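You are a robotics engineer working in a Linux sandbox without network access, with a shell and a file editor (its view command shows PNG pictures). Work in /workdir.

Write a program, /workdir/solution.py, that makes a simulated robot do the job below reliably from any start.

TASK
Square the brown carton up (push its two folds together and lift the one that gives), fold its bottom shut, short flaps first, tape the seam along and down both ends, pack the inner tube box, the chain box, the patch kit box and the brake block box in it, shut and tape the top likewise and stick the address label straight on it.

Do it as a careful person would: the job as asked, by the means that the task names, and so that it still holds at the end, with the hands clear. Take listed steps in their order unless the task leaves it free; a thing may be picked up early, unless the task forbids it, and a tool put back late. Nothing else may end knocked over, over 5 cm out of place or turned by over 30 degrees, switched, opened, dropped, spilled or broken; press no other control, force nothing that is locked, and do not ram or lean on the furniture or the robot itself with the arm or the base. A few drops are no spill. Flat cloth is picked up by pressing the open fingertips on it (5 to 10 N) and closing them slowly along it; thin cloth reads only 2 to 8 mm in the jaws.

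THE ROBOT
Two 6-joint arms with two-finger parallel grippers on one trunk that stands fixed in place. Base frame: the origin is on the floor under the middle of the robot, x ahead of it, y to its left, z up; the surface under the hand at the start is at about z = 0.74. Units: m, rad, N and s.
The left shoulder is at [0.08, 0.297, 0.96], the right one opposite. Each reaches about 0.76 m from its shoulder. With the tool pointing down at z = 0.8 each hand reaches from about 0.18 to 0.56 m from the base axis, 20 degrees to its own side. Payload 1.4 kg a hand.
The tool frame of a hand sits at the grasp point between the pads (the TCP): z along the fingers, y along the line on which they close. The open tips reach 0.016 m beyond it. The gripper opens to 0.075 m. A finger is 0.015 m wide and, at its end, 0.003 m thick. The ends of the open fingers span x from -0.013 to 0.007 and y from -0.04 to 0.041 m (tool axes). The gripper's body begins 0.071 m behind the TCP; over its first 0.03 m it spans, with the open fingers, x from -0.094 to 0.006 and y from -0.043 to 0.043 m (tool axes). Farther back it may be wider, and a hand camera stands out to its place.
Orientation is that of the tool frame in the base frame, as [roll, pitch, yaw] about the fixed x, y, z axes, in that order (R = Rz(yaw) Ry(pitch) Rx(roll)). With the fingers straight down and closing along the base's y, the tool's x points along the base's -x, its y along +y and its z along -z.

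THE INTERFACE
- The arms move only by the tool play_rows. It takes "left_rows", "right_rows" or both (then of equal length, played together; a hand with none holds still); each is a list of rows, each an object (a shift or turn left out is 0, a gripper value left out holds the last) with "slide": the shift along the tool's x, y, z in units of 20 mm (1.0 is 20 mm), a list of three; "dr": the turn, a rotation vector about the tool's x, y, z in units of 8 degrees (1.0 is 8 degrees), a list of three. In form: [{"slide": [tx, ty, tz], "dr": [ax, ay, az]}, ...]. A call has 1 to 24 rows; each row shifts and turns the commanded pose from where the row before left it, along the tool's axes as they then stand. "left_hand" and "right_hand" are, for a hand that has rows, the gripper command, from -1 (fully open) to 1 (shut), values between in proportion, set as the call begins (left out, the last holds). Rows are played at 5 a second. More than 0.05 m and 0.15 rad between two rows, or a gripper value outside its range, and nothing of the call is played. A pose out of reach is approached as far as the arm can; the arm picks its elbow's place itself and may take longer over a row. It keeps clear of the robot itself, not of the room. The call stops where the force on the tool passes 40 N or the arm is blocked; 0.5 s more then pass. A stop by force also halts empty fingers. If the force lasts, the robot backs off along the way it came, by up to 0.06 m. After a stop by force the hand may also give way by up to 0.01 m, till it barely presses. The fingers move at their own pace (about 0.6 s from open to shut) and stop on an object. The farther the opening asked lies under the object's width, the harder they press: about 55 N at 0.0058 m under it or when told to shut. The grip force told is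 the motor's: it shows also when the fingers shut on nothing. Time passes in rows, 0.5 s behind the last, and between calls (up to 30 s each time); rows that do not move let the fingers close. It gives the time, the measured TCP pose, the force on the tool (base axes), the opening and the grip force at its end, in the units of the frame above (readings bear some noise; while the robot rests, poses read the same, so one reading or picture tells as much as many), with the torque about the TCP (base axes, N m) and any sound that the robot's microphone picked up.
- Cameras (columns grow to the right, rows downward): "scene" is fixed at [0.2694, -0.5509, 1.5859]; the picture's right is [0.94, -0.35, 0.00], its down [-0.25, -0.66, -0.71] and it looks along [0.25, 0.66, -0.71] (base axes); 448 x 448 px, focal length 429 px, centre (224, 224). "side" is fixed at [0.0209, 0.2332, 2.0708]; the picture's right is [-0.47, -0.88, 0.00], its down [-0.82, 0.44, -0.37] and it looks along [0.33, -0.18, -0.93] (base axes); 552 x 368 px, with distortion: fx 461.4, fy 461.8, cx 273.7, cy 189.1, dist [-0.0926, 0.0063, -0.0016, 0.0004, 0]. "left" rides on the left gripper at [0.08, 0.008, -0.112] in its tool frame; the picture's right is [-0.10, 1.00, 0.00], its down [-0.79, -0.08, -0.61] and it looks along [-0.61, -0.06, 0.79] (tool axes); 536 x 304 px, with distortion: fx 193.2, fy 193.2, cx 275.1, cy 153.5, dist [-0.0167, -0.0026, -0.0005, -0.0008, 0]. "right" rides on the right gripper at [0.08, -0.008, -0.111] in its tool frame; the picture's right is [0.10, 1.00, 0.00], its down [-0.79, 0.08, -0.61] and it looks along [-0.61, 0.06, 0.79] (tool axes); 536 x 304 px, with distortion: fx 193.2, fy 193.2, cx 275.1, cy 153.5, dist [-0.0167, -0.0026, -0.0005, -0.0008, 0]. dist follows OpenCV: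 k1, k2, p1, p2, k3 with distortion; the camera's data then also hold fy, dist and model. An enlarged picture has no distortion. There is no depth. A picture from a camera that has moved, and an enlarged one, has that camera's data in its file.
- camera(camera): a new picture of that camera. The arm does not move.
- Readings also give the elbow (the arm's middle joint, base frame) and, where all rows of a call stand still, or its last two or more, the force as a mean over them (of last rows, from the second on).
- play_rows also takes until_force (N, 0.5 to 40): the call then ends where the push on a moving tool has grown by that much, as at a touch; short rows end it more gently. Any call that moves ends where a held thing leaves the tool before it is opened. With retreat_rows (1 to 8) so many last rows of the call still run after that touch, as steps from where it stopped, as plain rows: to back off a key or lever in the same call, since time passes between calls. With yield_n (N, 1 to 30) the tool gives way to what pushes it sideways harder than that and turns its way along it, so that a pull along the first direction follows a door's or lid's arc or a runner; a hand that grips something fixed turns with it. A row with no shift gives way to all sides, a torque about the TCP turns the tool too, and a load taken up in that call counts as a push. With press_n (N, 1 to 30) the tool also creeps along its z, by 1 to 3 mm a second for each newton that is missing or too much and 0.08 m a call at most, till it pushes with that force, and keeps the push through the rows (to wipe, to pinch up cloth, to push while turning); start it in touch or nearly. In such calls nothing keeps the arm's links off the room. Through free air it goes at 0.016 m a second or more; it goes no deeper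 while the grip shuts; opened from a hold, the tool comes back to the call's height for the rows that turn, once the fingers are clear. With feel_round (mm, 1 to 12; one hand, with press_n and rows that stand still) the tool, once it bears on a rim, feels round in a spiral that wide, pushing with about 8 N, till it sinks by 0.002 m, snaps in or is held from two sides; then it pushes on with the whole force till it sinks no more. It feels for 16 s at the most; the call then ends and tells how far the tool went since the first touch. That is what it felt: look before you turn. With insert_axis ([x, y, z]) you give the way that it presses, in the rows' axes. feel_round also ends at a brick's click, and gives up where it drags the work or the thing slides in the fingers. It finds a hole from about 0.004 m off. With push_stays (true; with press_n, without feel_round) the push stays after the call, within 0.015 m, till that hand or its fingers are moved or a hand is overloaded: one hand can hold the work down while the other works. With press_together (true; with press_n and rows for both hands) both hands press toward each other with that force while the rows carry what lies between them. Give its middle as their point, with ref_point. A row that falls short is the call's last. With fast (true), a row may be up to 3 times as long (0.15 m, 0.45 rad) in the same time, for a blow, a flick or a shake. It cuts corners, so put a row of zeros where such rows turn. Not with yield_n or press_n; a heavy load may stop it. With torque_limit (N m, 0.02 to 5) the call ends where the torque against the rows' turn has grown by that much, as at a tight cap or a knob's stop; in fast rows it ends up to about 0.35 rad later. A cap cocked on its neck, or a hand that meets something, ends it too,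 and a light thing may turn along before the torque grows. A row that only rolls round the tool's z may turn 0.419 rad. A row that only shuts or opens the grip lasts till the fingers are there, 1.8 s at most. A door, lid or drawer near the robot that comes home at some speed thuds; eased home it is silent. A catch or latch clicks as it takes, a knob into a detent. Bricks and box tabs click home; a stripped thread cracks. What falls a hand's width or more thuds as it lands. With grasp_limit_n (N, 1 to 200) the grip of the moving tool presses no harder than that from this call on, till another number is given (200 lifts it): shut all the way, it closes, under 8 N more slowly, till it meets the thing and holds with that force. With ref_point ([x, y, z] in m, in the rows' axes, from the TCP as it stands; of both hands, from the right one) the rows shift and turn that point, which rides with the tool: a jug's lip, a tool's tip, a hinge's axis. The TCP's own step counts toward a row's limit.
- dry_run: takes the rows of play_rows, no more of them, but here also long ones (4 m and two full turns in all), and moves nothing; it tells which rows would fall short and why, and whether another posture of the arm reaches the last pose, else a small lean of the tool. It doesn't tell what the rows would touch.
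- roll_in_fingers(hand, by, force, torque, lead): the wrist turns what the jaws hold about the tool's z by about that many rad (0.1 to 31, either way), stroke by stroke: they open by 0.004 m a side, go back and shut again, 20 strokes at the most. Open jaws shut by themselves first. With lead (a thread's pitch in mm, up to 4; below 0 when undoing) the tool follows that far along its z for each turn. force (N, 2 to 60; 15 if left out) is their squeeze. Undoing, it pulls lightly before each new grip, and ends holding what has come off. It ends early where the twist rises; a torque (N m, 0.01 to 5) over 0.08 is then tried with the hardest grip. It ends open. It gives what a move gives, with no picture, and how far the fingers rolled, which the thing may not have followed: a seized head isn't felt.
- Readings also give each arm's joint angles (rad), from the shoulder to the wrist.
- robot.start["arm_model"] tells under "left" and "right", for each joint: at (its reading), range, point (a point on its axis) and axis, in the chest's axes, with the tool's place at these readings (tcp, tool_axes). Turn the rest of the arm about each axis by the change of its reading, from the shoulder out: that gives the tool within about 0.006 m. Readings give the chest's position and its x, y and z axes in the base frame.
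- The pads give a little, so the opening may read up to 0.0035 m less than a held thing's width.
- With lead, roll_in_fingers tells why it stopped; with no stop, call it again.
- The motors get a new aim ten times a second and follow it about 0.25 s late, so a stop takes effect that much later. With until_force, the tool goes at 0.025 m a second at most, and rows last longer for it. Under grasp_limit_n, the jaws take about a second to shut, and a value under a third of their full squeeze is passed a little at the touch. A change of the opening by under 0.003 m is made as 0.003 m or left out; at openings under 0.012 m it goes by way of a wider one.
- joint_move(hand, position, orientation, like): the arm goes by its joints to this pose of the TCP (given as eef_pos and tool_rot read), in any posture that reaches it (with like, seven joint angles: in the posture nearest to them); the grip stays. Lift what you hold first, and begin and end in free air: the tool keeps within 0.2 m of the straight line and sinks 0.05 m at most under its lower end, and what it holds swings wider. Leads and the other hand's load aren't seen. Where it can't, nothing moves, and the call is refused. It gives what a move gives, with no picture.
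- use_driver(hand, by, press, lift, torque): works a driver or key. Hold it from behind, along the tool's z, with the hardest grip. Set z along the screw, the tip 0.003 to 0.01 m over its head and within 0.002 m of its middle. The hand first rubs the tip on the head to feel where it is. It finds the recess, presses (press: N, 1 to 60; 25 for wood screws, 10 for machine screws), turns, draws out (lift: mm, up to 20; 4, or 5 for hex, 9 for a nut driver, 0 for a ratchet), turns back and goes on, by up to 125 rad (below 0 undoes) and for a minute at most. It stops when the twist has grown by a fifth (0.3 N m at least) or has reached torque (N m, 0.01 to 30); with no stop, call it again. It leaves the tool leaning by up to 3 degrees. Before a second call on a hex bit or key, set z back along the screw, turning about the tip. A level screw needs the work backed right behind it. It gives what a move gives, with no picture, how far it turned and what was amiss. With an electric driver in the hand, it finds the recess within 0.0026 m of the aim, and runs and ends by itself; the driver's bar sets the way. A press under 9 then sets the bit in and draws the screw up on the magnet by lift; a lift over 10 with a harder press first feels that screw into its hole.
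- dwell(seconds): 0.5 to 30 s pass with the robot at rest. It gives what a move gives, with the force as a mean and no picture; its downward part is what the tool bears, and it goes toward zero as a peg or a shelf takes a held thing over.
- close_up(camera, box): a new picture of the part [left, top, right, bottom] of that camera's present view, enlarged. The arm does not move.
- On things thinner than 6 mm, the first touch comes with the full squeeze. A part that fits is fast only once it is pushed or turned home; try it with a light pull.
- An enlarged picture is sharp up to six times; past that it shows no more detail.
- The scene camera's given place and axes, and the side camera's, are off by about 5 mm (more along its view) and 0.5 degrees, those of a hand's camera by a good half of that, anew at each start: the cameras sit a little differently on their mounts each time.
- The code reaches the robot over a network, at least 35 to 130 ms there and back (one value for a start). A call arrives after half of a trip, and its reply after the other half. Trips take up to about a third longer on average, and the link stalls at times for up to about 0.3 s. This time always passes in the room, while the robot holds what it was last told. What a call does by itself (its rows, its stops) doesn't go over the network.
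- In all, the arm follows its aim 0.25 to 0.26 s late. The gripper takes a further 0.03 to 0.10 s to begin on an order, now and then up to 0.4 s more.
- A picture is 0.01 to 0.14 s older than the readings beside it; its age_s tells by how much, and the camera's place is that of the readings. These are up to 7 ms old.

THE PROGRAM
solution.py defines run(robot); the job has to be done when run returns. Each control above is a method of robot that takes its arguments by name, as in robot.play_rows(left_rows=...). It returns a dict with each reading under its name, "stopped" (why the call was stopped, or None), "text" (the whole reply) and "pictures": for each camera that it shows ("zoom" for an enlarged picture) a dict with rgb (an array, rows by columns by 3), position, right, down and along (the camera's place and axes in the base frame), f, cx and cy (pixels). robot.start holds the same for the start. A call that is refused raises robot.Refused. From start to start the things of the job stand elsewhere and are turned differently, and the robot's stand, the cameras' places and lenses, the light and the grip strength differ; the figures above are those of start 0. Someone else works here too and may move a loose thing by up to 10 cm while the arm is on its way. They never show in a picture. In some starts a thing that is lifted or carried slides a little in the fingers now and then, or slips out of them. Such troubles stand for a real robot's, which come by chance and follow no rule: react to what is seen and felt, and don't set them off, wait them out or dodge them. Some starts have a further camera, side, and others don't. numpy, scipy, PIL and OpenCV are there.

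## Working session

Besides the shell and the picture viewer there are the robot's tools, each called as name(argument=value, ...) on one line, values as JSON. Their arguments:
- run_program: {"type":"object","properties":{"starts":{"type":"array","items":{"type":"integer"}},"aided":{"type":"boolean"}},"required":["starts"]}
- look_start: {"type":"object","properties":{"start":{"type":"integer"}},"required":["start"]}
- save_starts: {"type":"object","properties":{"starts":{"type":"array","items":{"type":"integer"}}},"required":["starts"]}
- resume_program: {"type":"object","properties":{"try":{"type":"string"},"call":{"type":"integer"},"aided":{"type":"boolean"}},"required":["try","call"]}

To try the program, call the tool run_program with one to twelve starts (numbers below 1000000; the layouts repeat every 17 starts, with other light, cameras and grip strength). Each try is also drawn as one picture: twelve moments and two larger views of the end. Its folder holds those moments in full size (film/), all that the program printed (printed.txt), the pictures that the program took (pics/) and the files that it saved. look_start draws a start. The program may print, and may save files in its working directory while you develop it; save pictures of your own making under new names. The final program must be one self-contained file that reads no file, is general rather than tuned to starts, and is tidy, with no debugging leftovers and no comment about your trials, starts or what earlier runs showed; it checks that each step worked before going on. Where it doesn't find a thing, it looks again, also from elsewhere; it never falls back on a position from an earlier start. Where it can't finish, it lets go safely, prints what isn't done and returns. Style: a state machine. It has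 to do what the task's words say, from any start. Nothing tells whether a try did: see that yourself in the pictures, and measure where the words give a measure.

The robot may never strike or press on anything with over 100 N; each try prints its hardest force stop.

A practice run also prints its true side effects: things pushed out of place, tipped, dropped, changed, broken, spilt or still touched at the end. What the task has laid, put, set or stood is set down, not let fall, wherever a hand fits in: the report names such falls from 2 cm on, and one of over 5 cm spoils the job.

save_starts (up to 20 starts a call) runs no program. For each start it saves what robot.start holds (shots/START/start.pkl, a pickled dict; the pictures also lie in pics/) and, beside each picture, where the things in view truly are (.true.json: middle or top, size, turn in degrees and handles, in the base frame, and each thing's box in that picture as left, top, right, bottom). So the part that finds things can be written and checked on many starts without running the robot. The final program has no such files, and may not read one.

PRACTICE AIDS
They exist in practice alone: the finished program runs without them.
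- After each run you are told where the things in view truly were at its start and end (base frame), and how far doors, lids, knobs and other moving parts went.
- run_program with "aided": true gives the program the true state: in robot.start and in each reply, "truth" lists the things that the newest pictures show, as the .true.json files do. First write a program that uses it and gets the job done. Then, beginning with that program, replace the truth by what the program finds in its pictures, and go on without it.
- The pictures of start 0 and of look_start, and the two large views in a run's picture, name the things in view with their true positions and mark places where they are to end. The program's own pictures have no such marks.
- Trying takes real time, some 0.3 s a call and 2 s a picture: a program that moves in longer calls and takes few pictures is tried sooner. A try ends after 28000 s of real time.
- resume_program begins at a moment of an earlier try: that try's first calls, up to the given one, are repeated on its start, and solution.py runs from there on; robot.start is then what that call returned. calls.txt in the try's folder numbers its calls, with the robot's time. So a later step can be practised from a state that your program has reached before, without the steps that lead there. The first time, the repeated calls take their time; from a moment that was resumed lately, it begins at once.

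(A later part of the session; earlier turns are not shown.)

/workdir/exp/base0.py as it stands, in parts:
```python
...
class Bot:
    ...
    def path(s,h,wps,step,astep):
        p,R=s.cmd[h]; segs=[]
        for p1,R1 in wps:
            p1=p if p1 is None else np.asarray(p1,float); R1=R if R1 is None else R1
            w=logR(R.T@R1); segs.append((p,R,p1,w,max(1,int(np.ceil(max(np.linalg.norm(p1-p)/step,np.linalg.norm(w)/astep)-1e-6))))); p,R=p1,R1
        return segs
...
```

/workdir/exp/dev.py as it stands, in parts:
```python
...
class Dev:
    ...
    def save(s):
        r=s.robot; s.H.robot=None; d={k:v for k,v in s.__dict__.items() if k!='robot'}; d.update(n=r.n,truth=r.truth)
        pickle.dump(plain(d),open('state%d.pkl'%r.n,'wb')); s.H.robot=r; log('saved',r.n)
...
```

View /workdir/view/a.png

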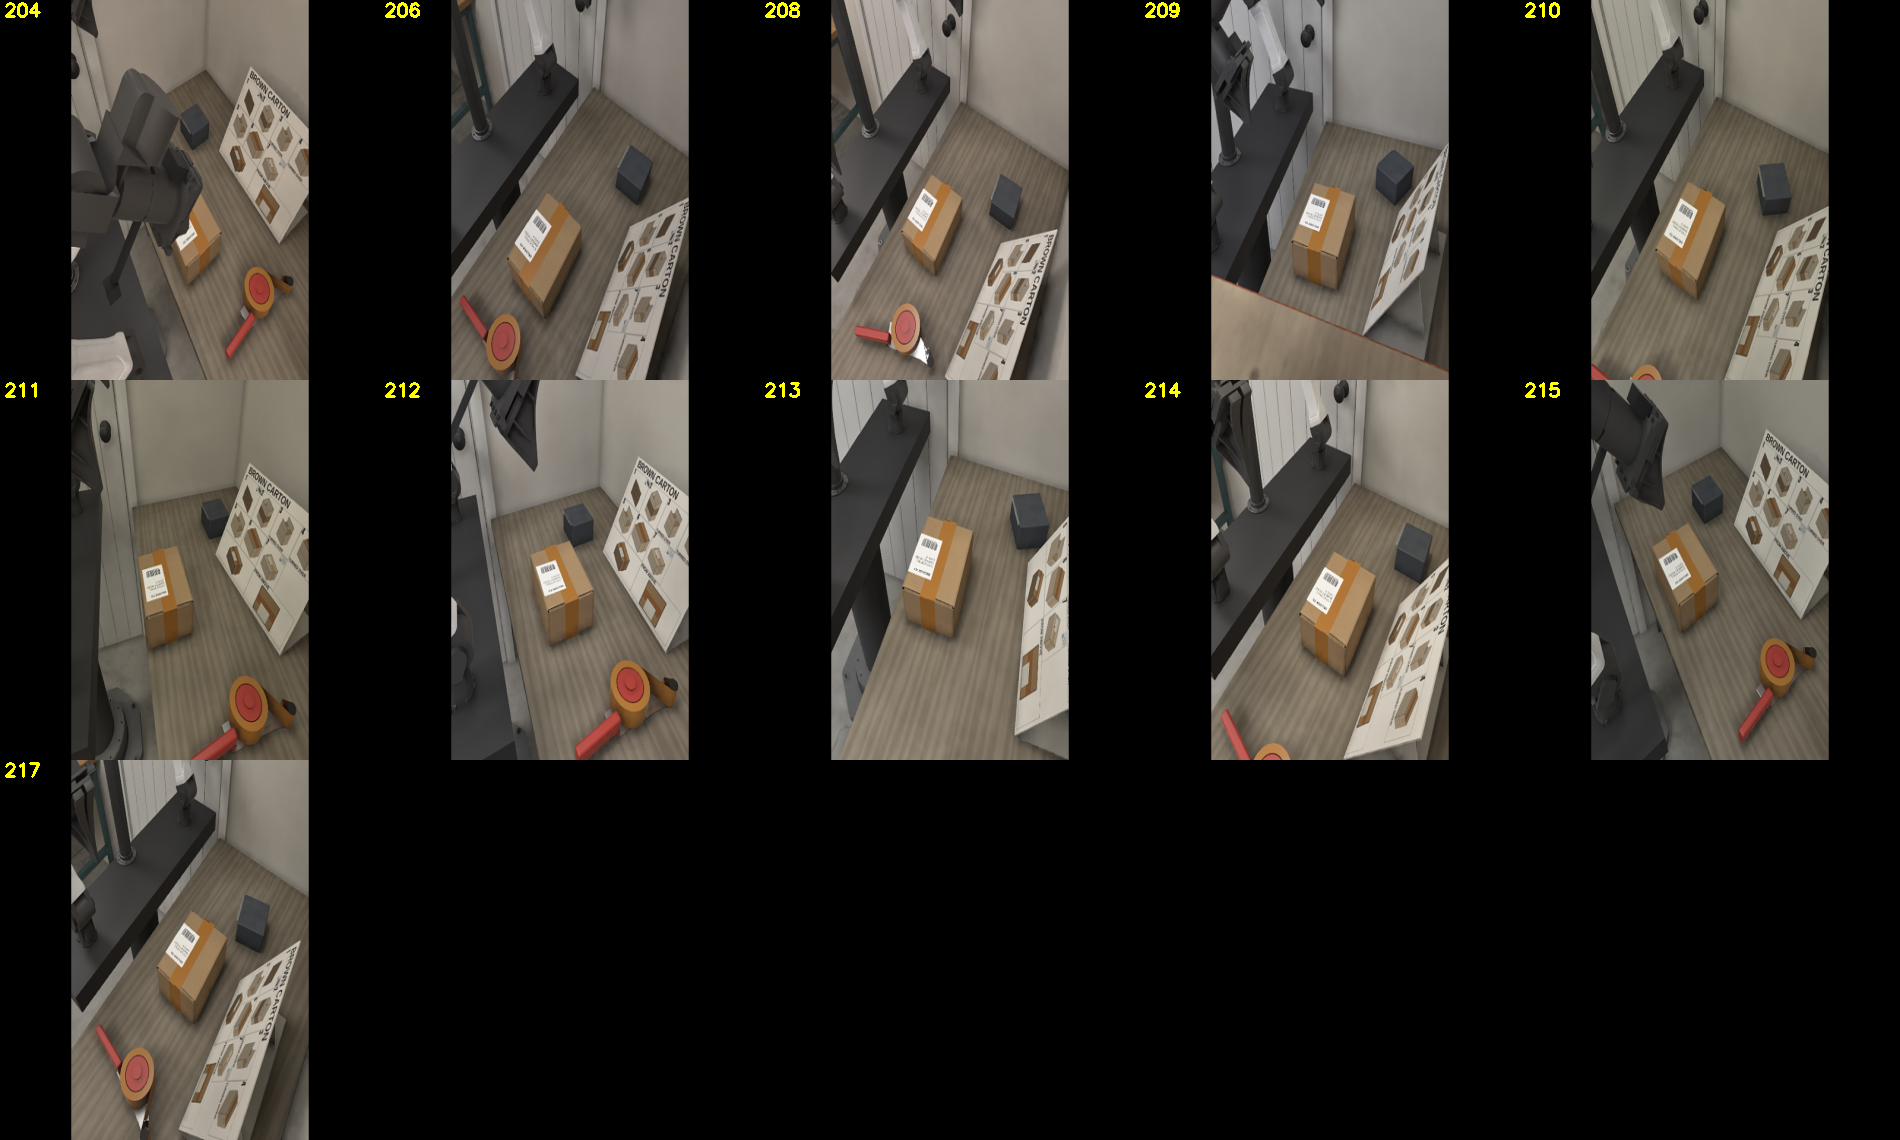

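View /workdir/view/b.png

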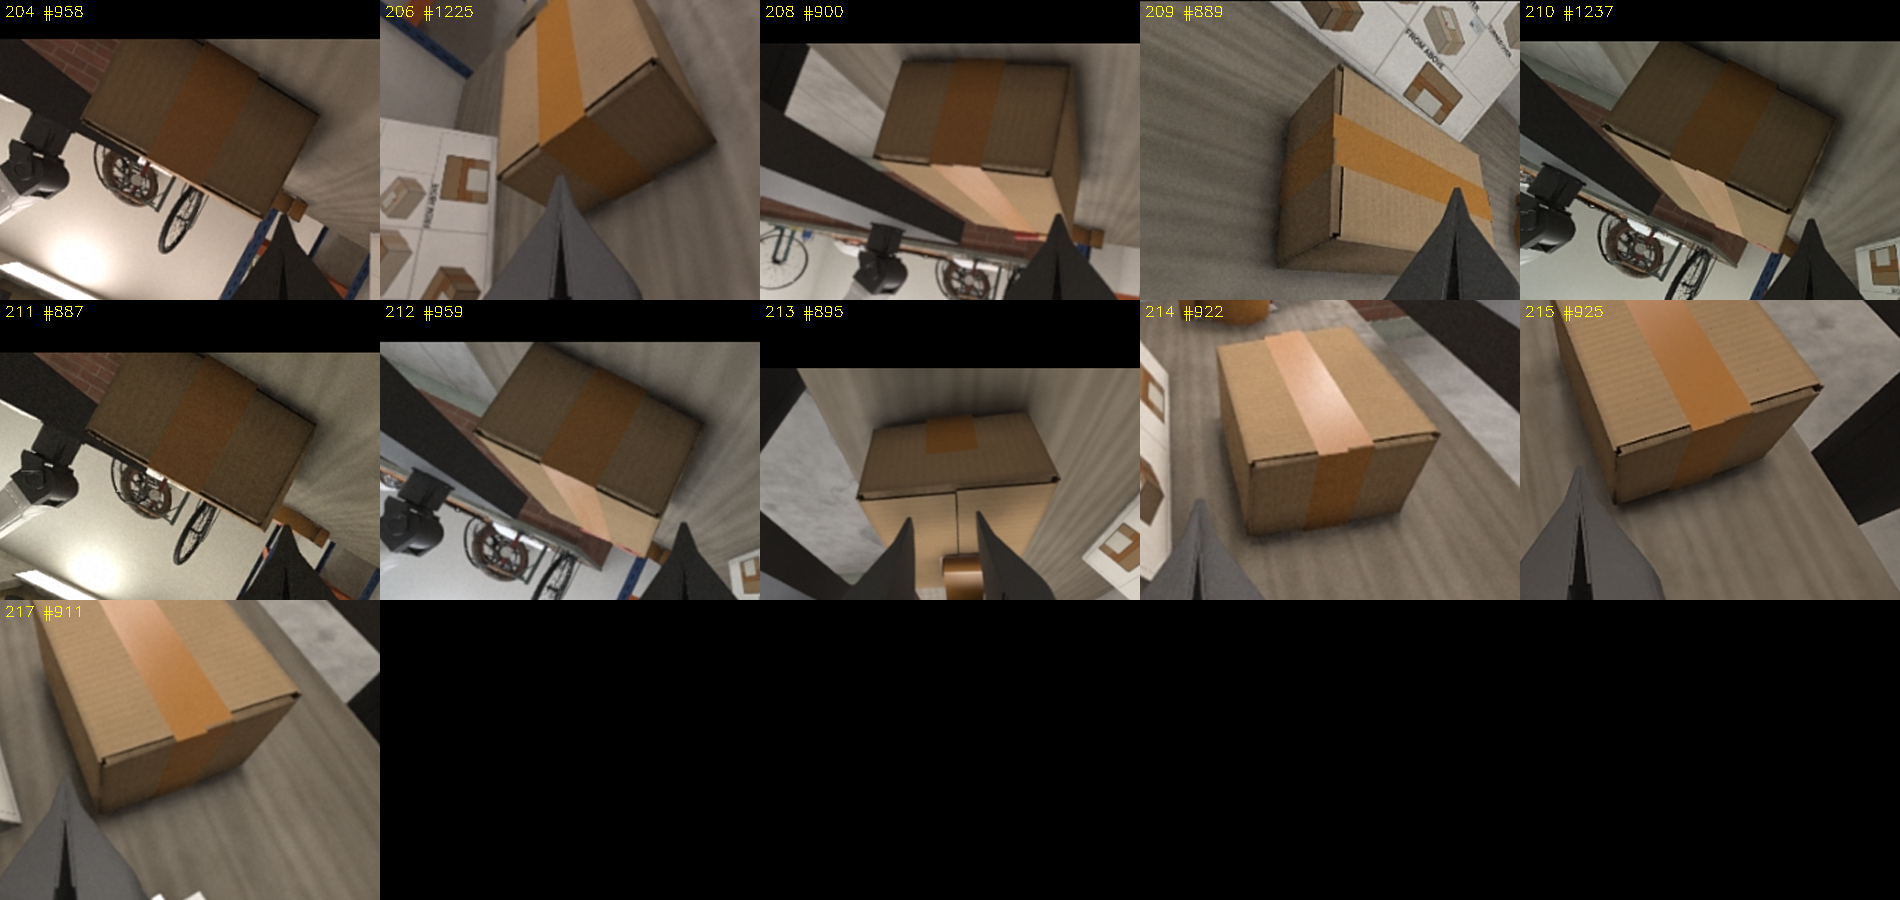

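View /workdir/runs/150_start210/film.png

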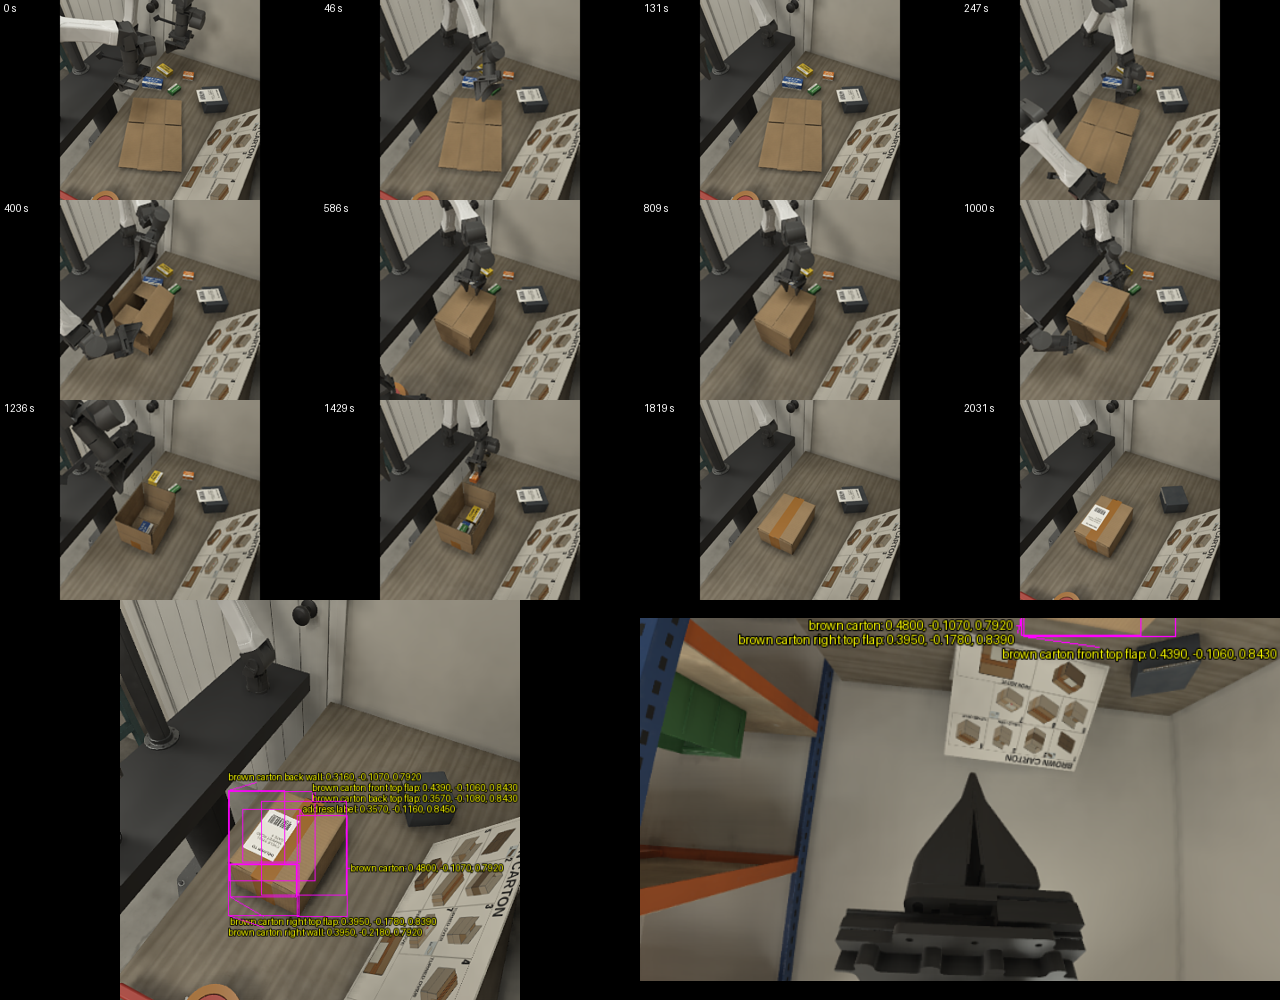

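```bash
cd /workdir && python3 - <<'E'
import glob,os
from PIL import Image,ImageDraw
fs=sorted((int(os.path.basename(f).split('_')[0]),f) for f in glob.glob('runs/150_start213/pics/*_left.png'))
fs=[x for x in fs if x[0]>915][:9]
W=Image.new('RGB',(536*3,304*3))
for i,(n,f) in enumerate(fs):
    im=Image.open(f).convert('RGB').resize((536,304)); ImageDraw.Draw(im).text((5,5),str(n),fill='yellow'); W.paste(im,(536*(i%3),304*(i//3)))
W.save('view/c.png')
E
cmp solution.py solution_150.py && echo final
```

```text
final
```

View /workdir/view/c.png

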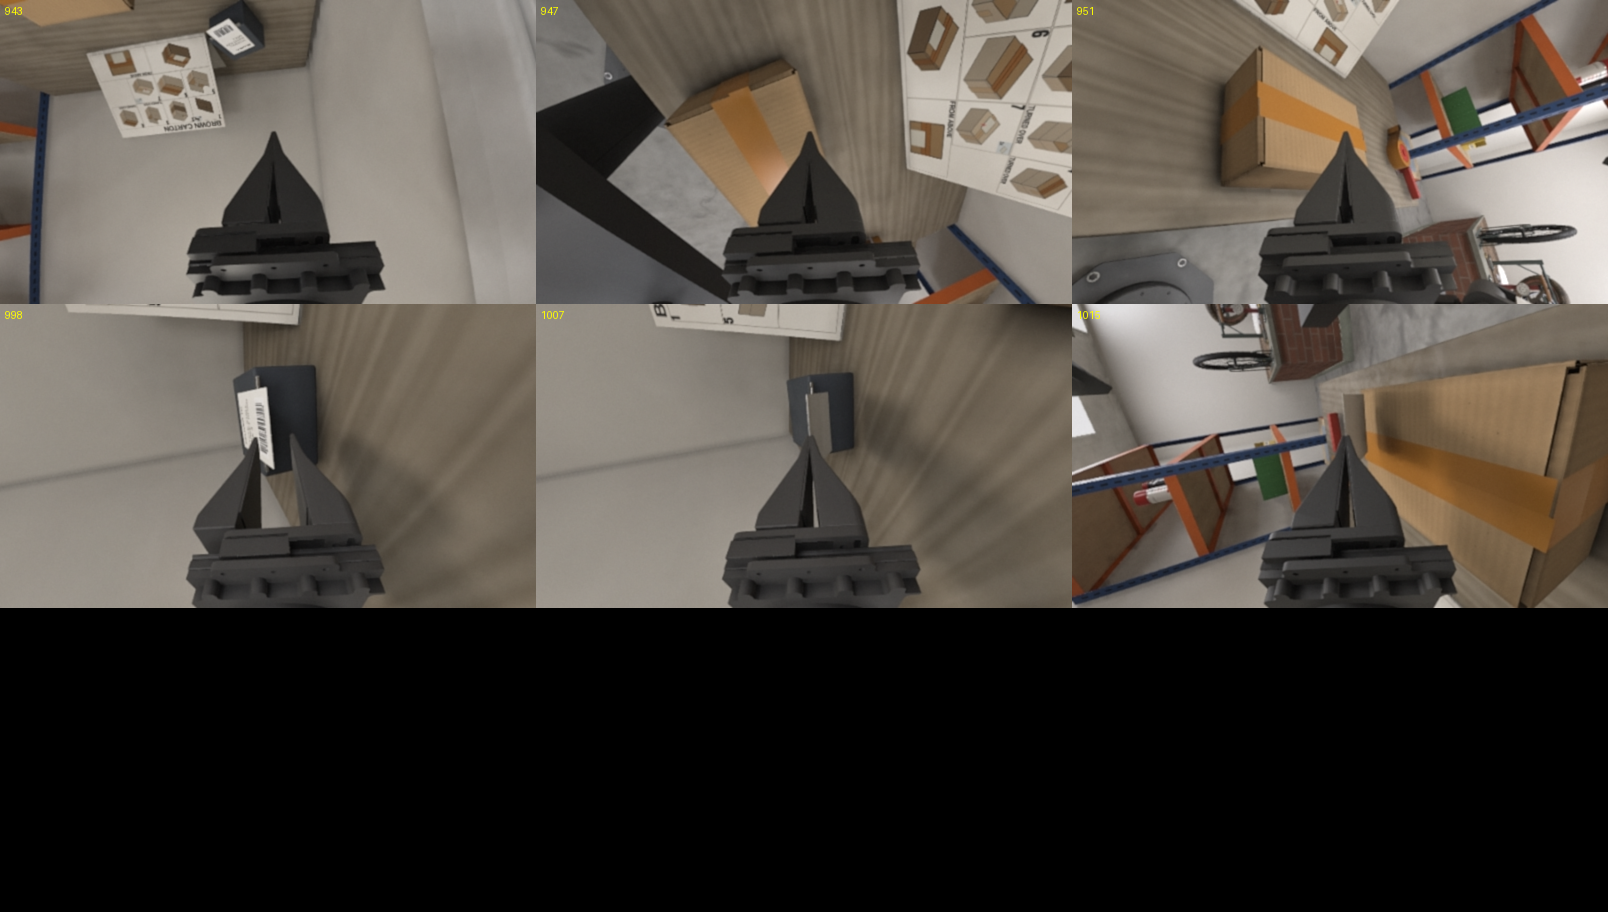

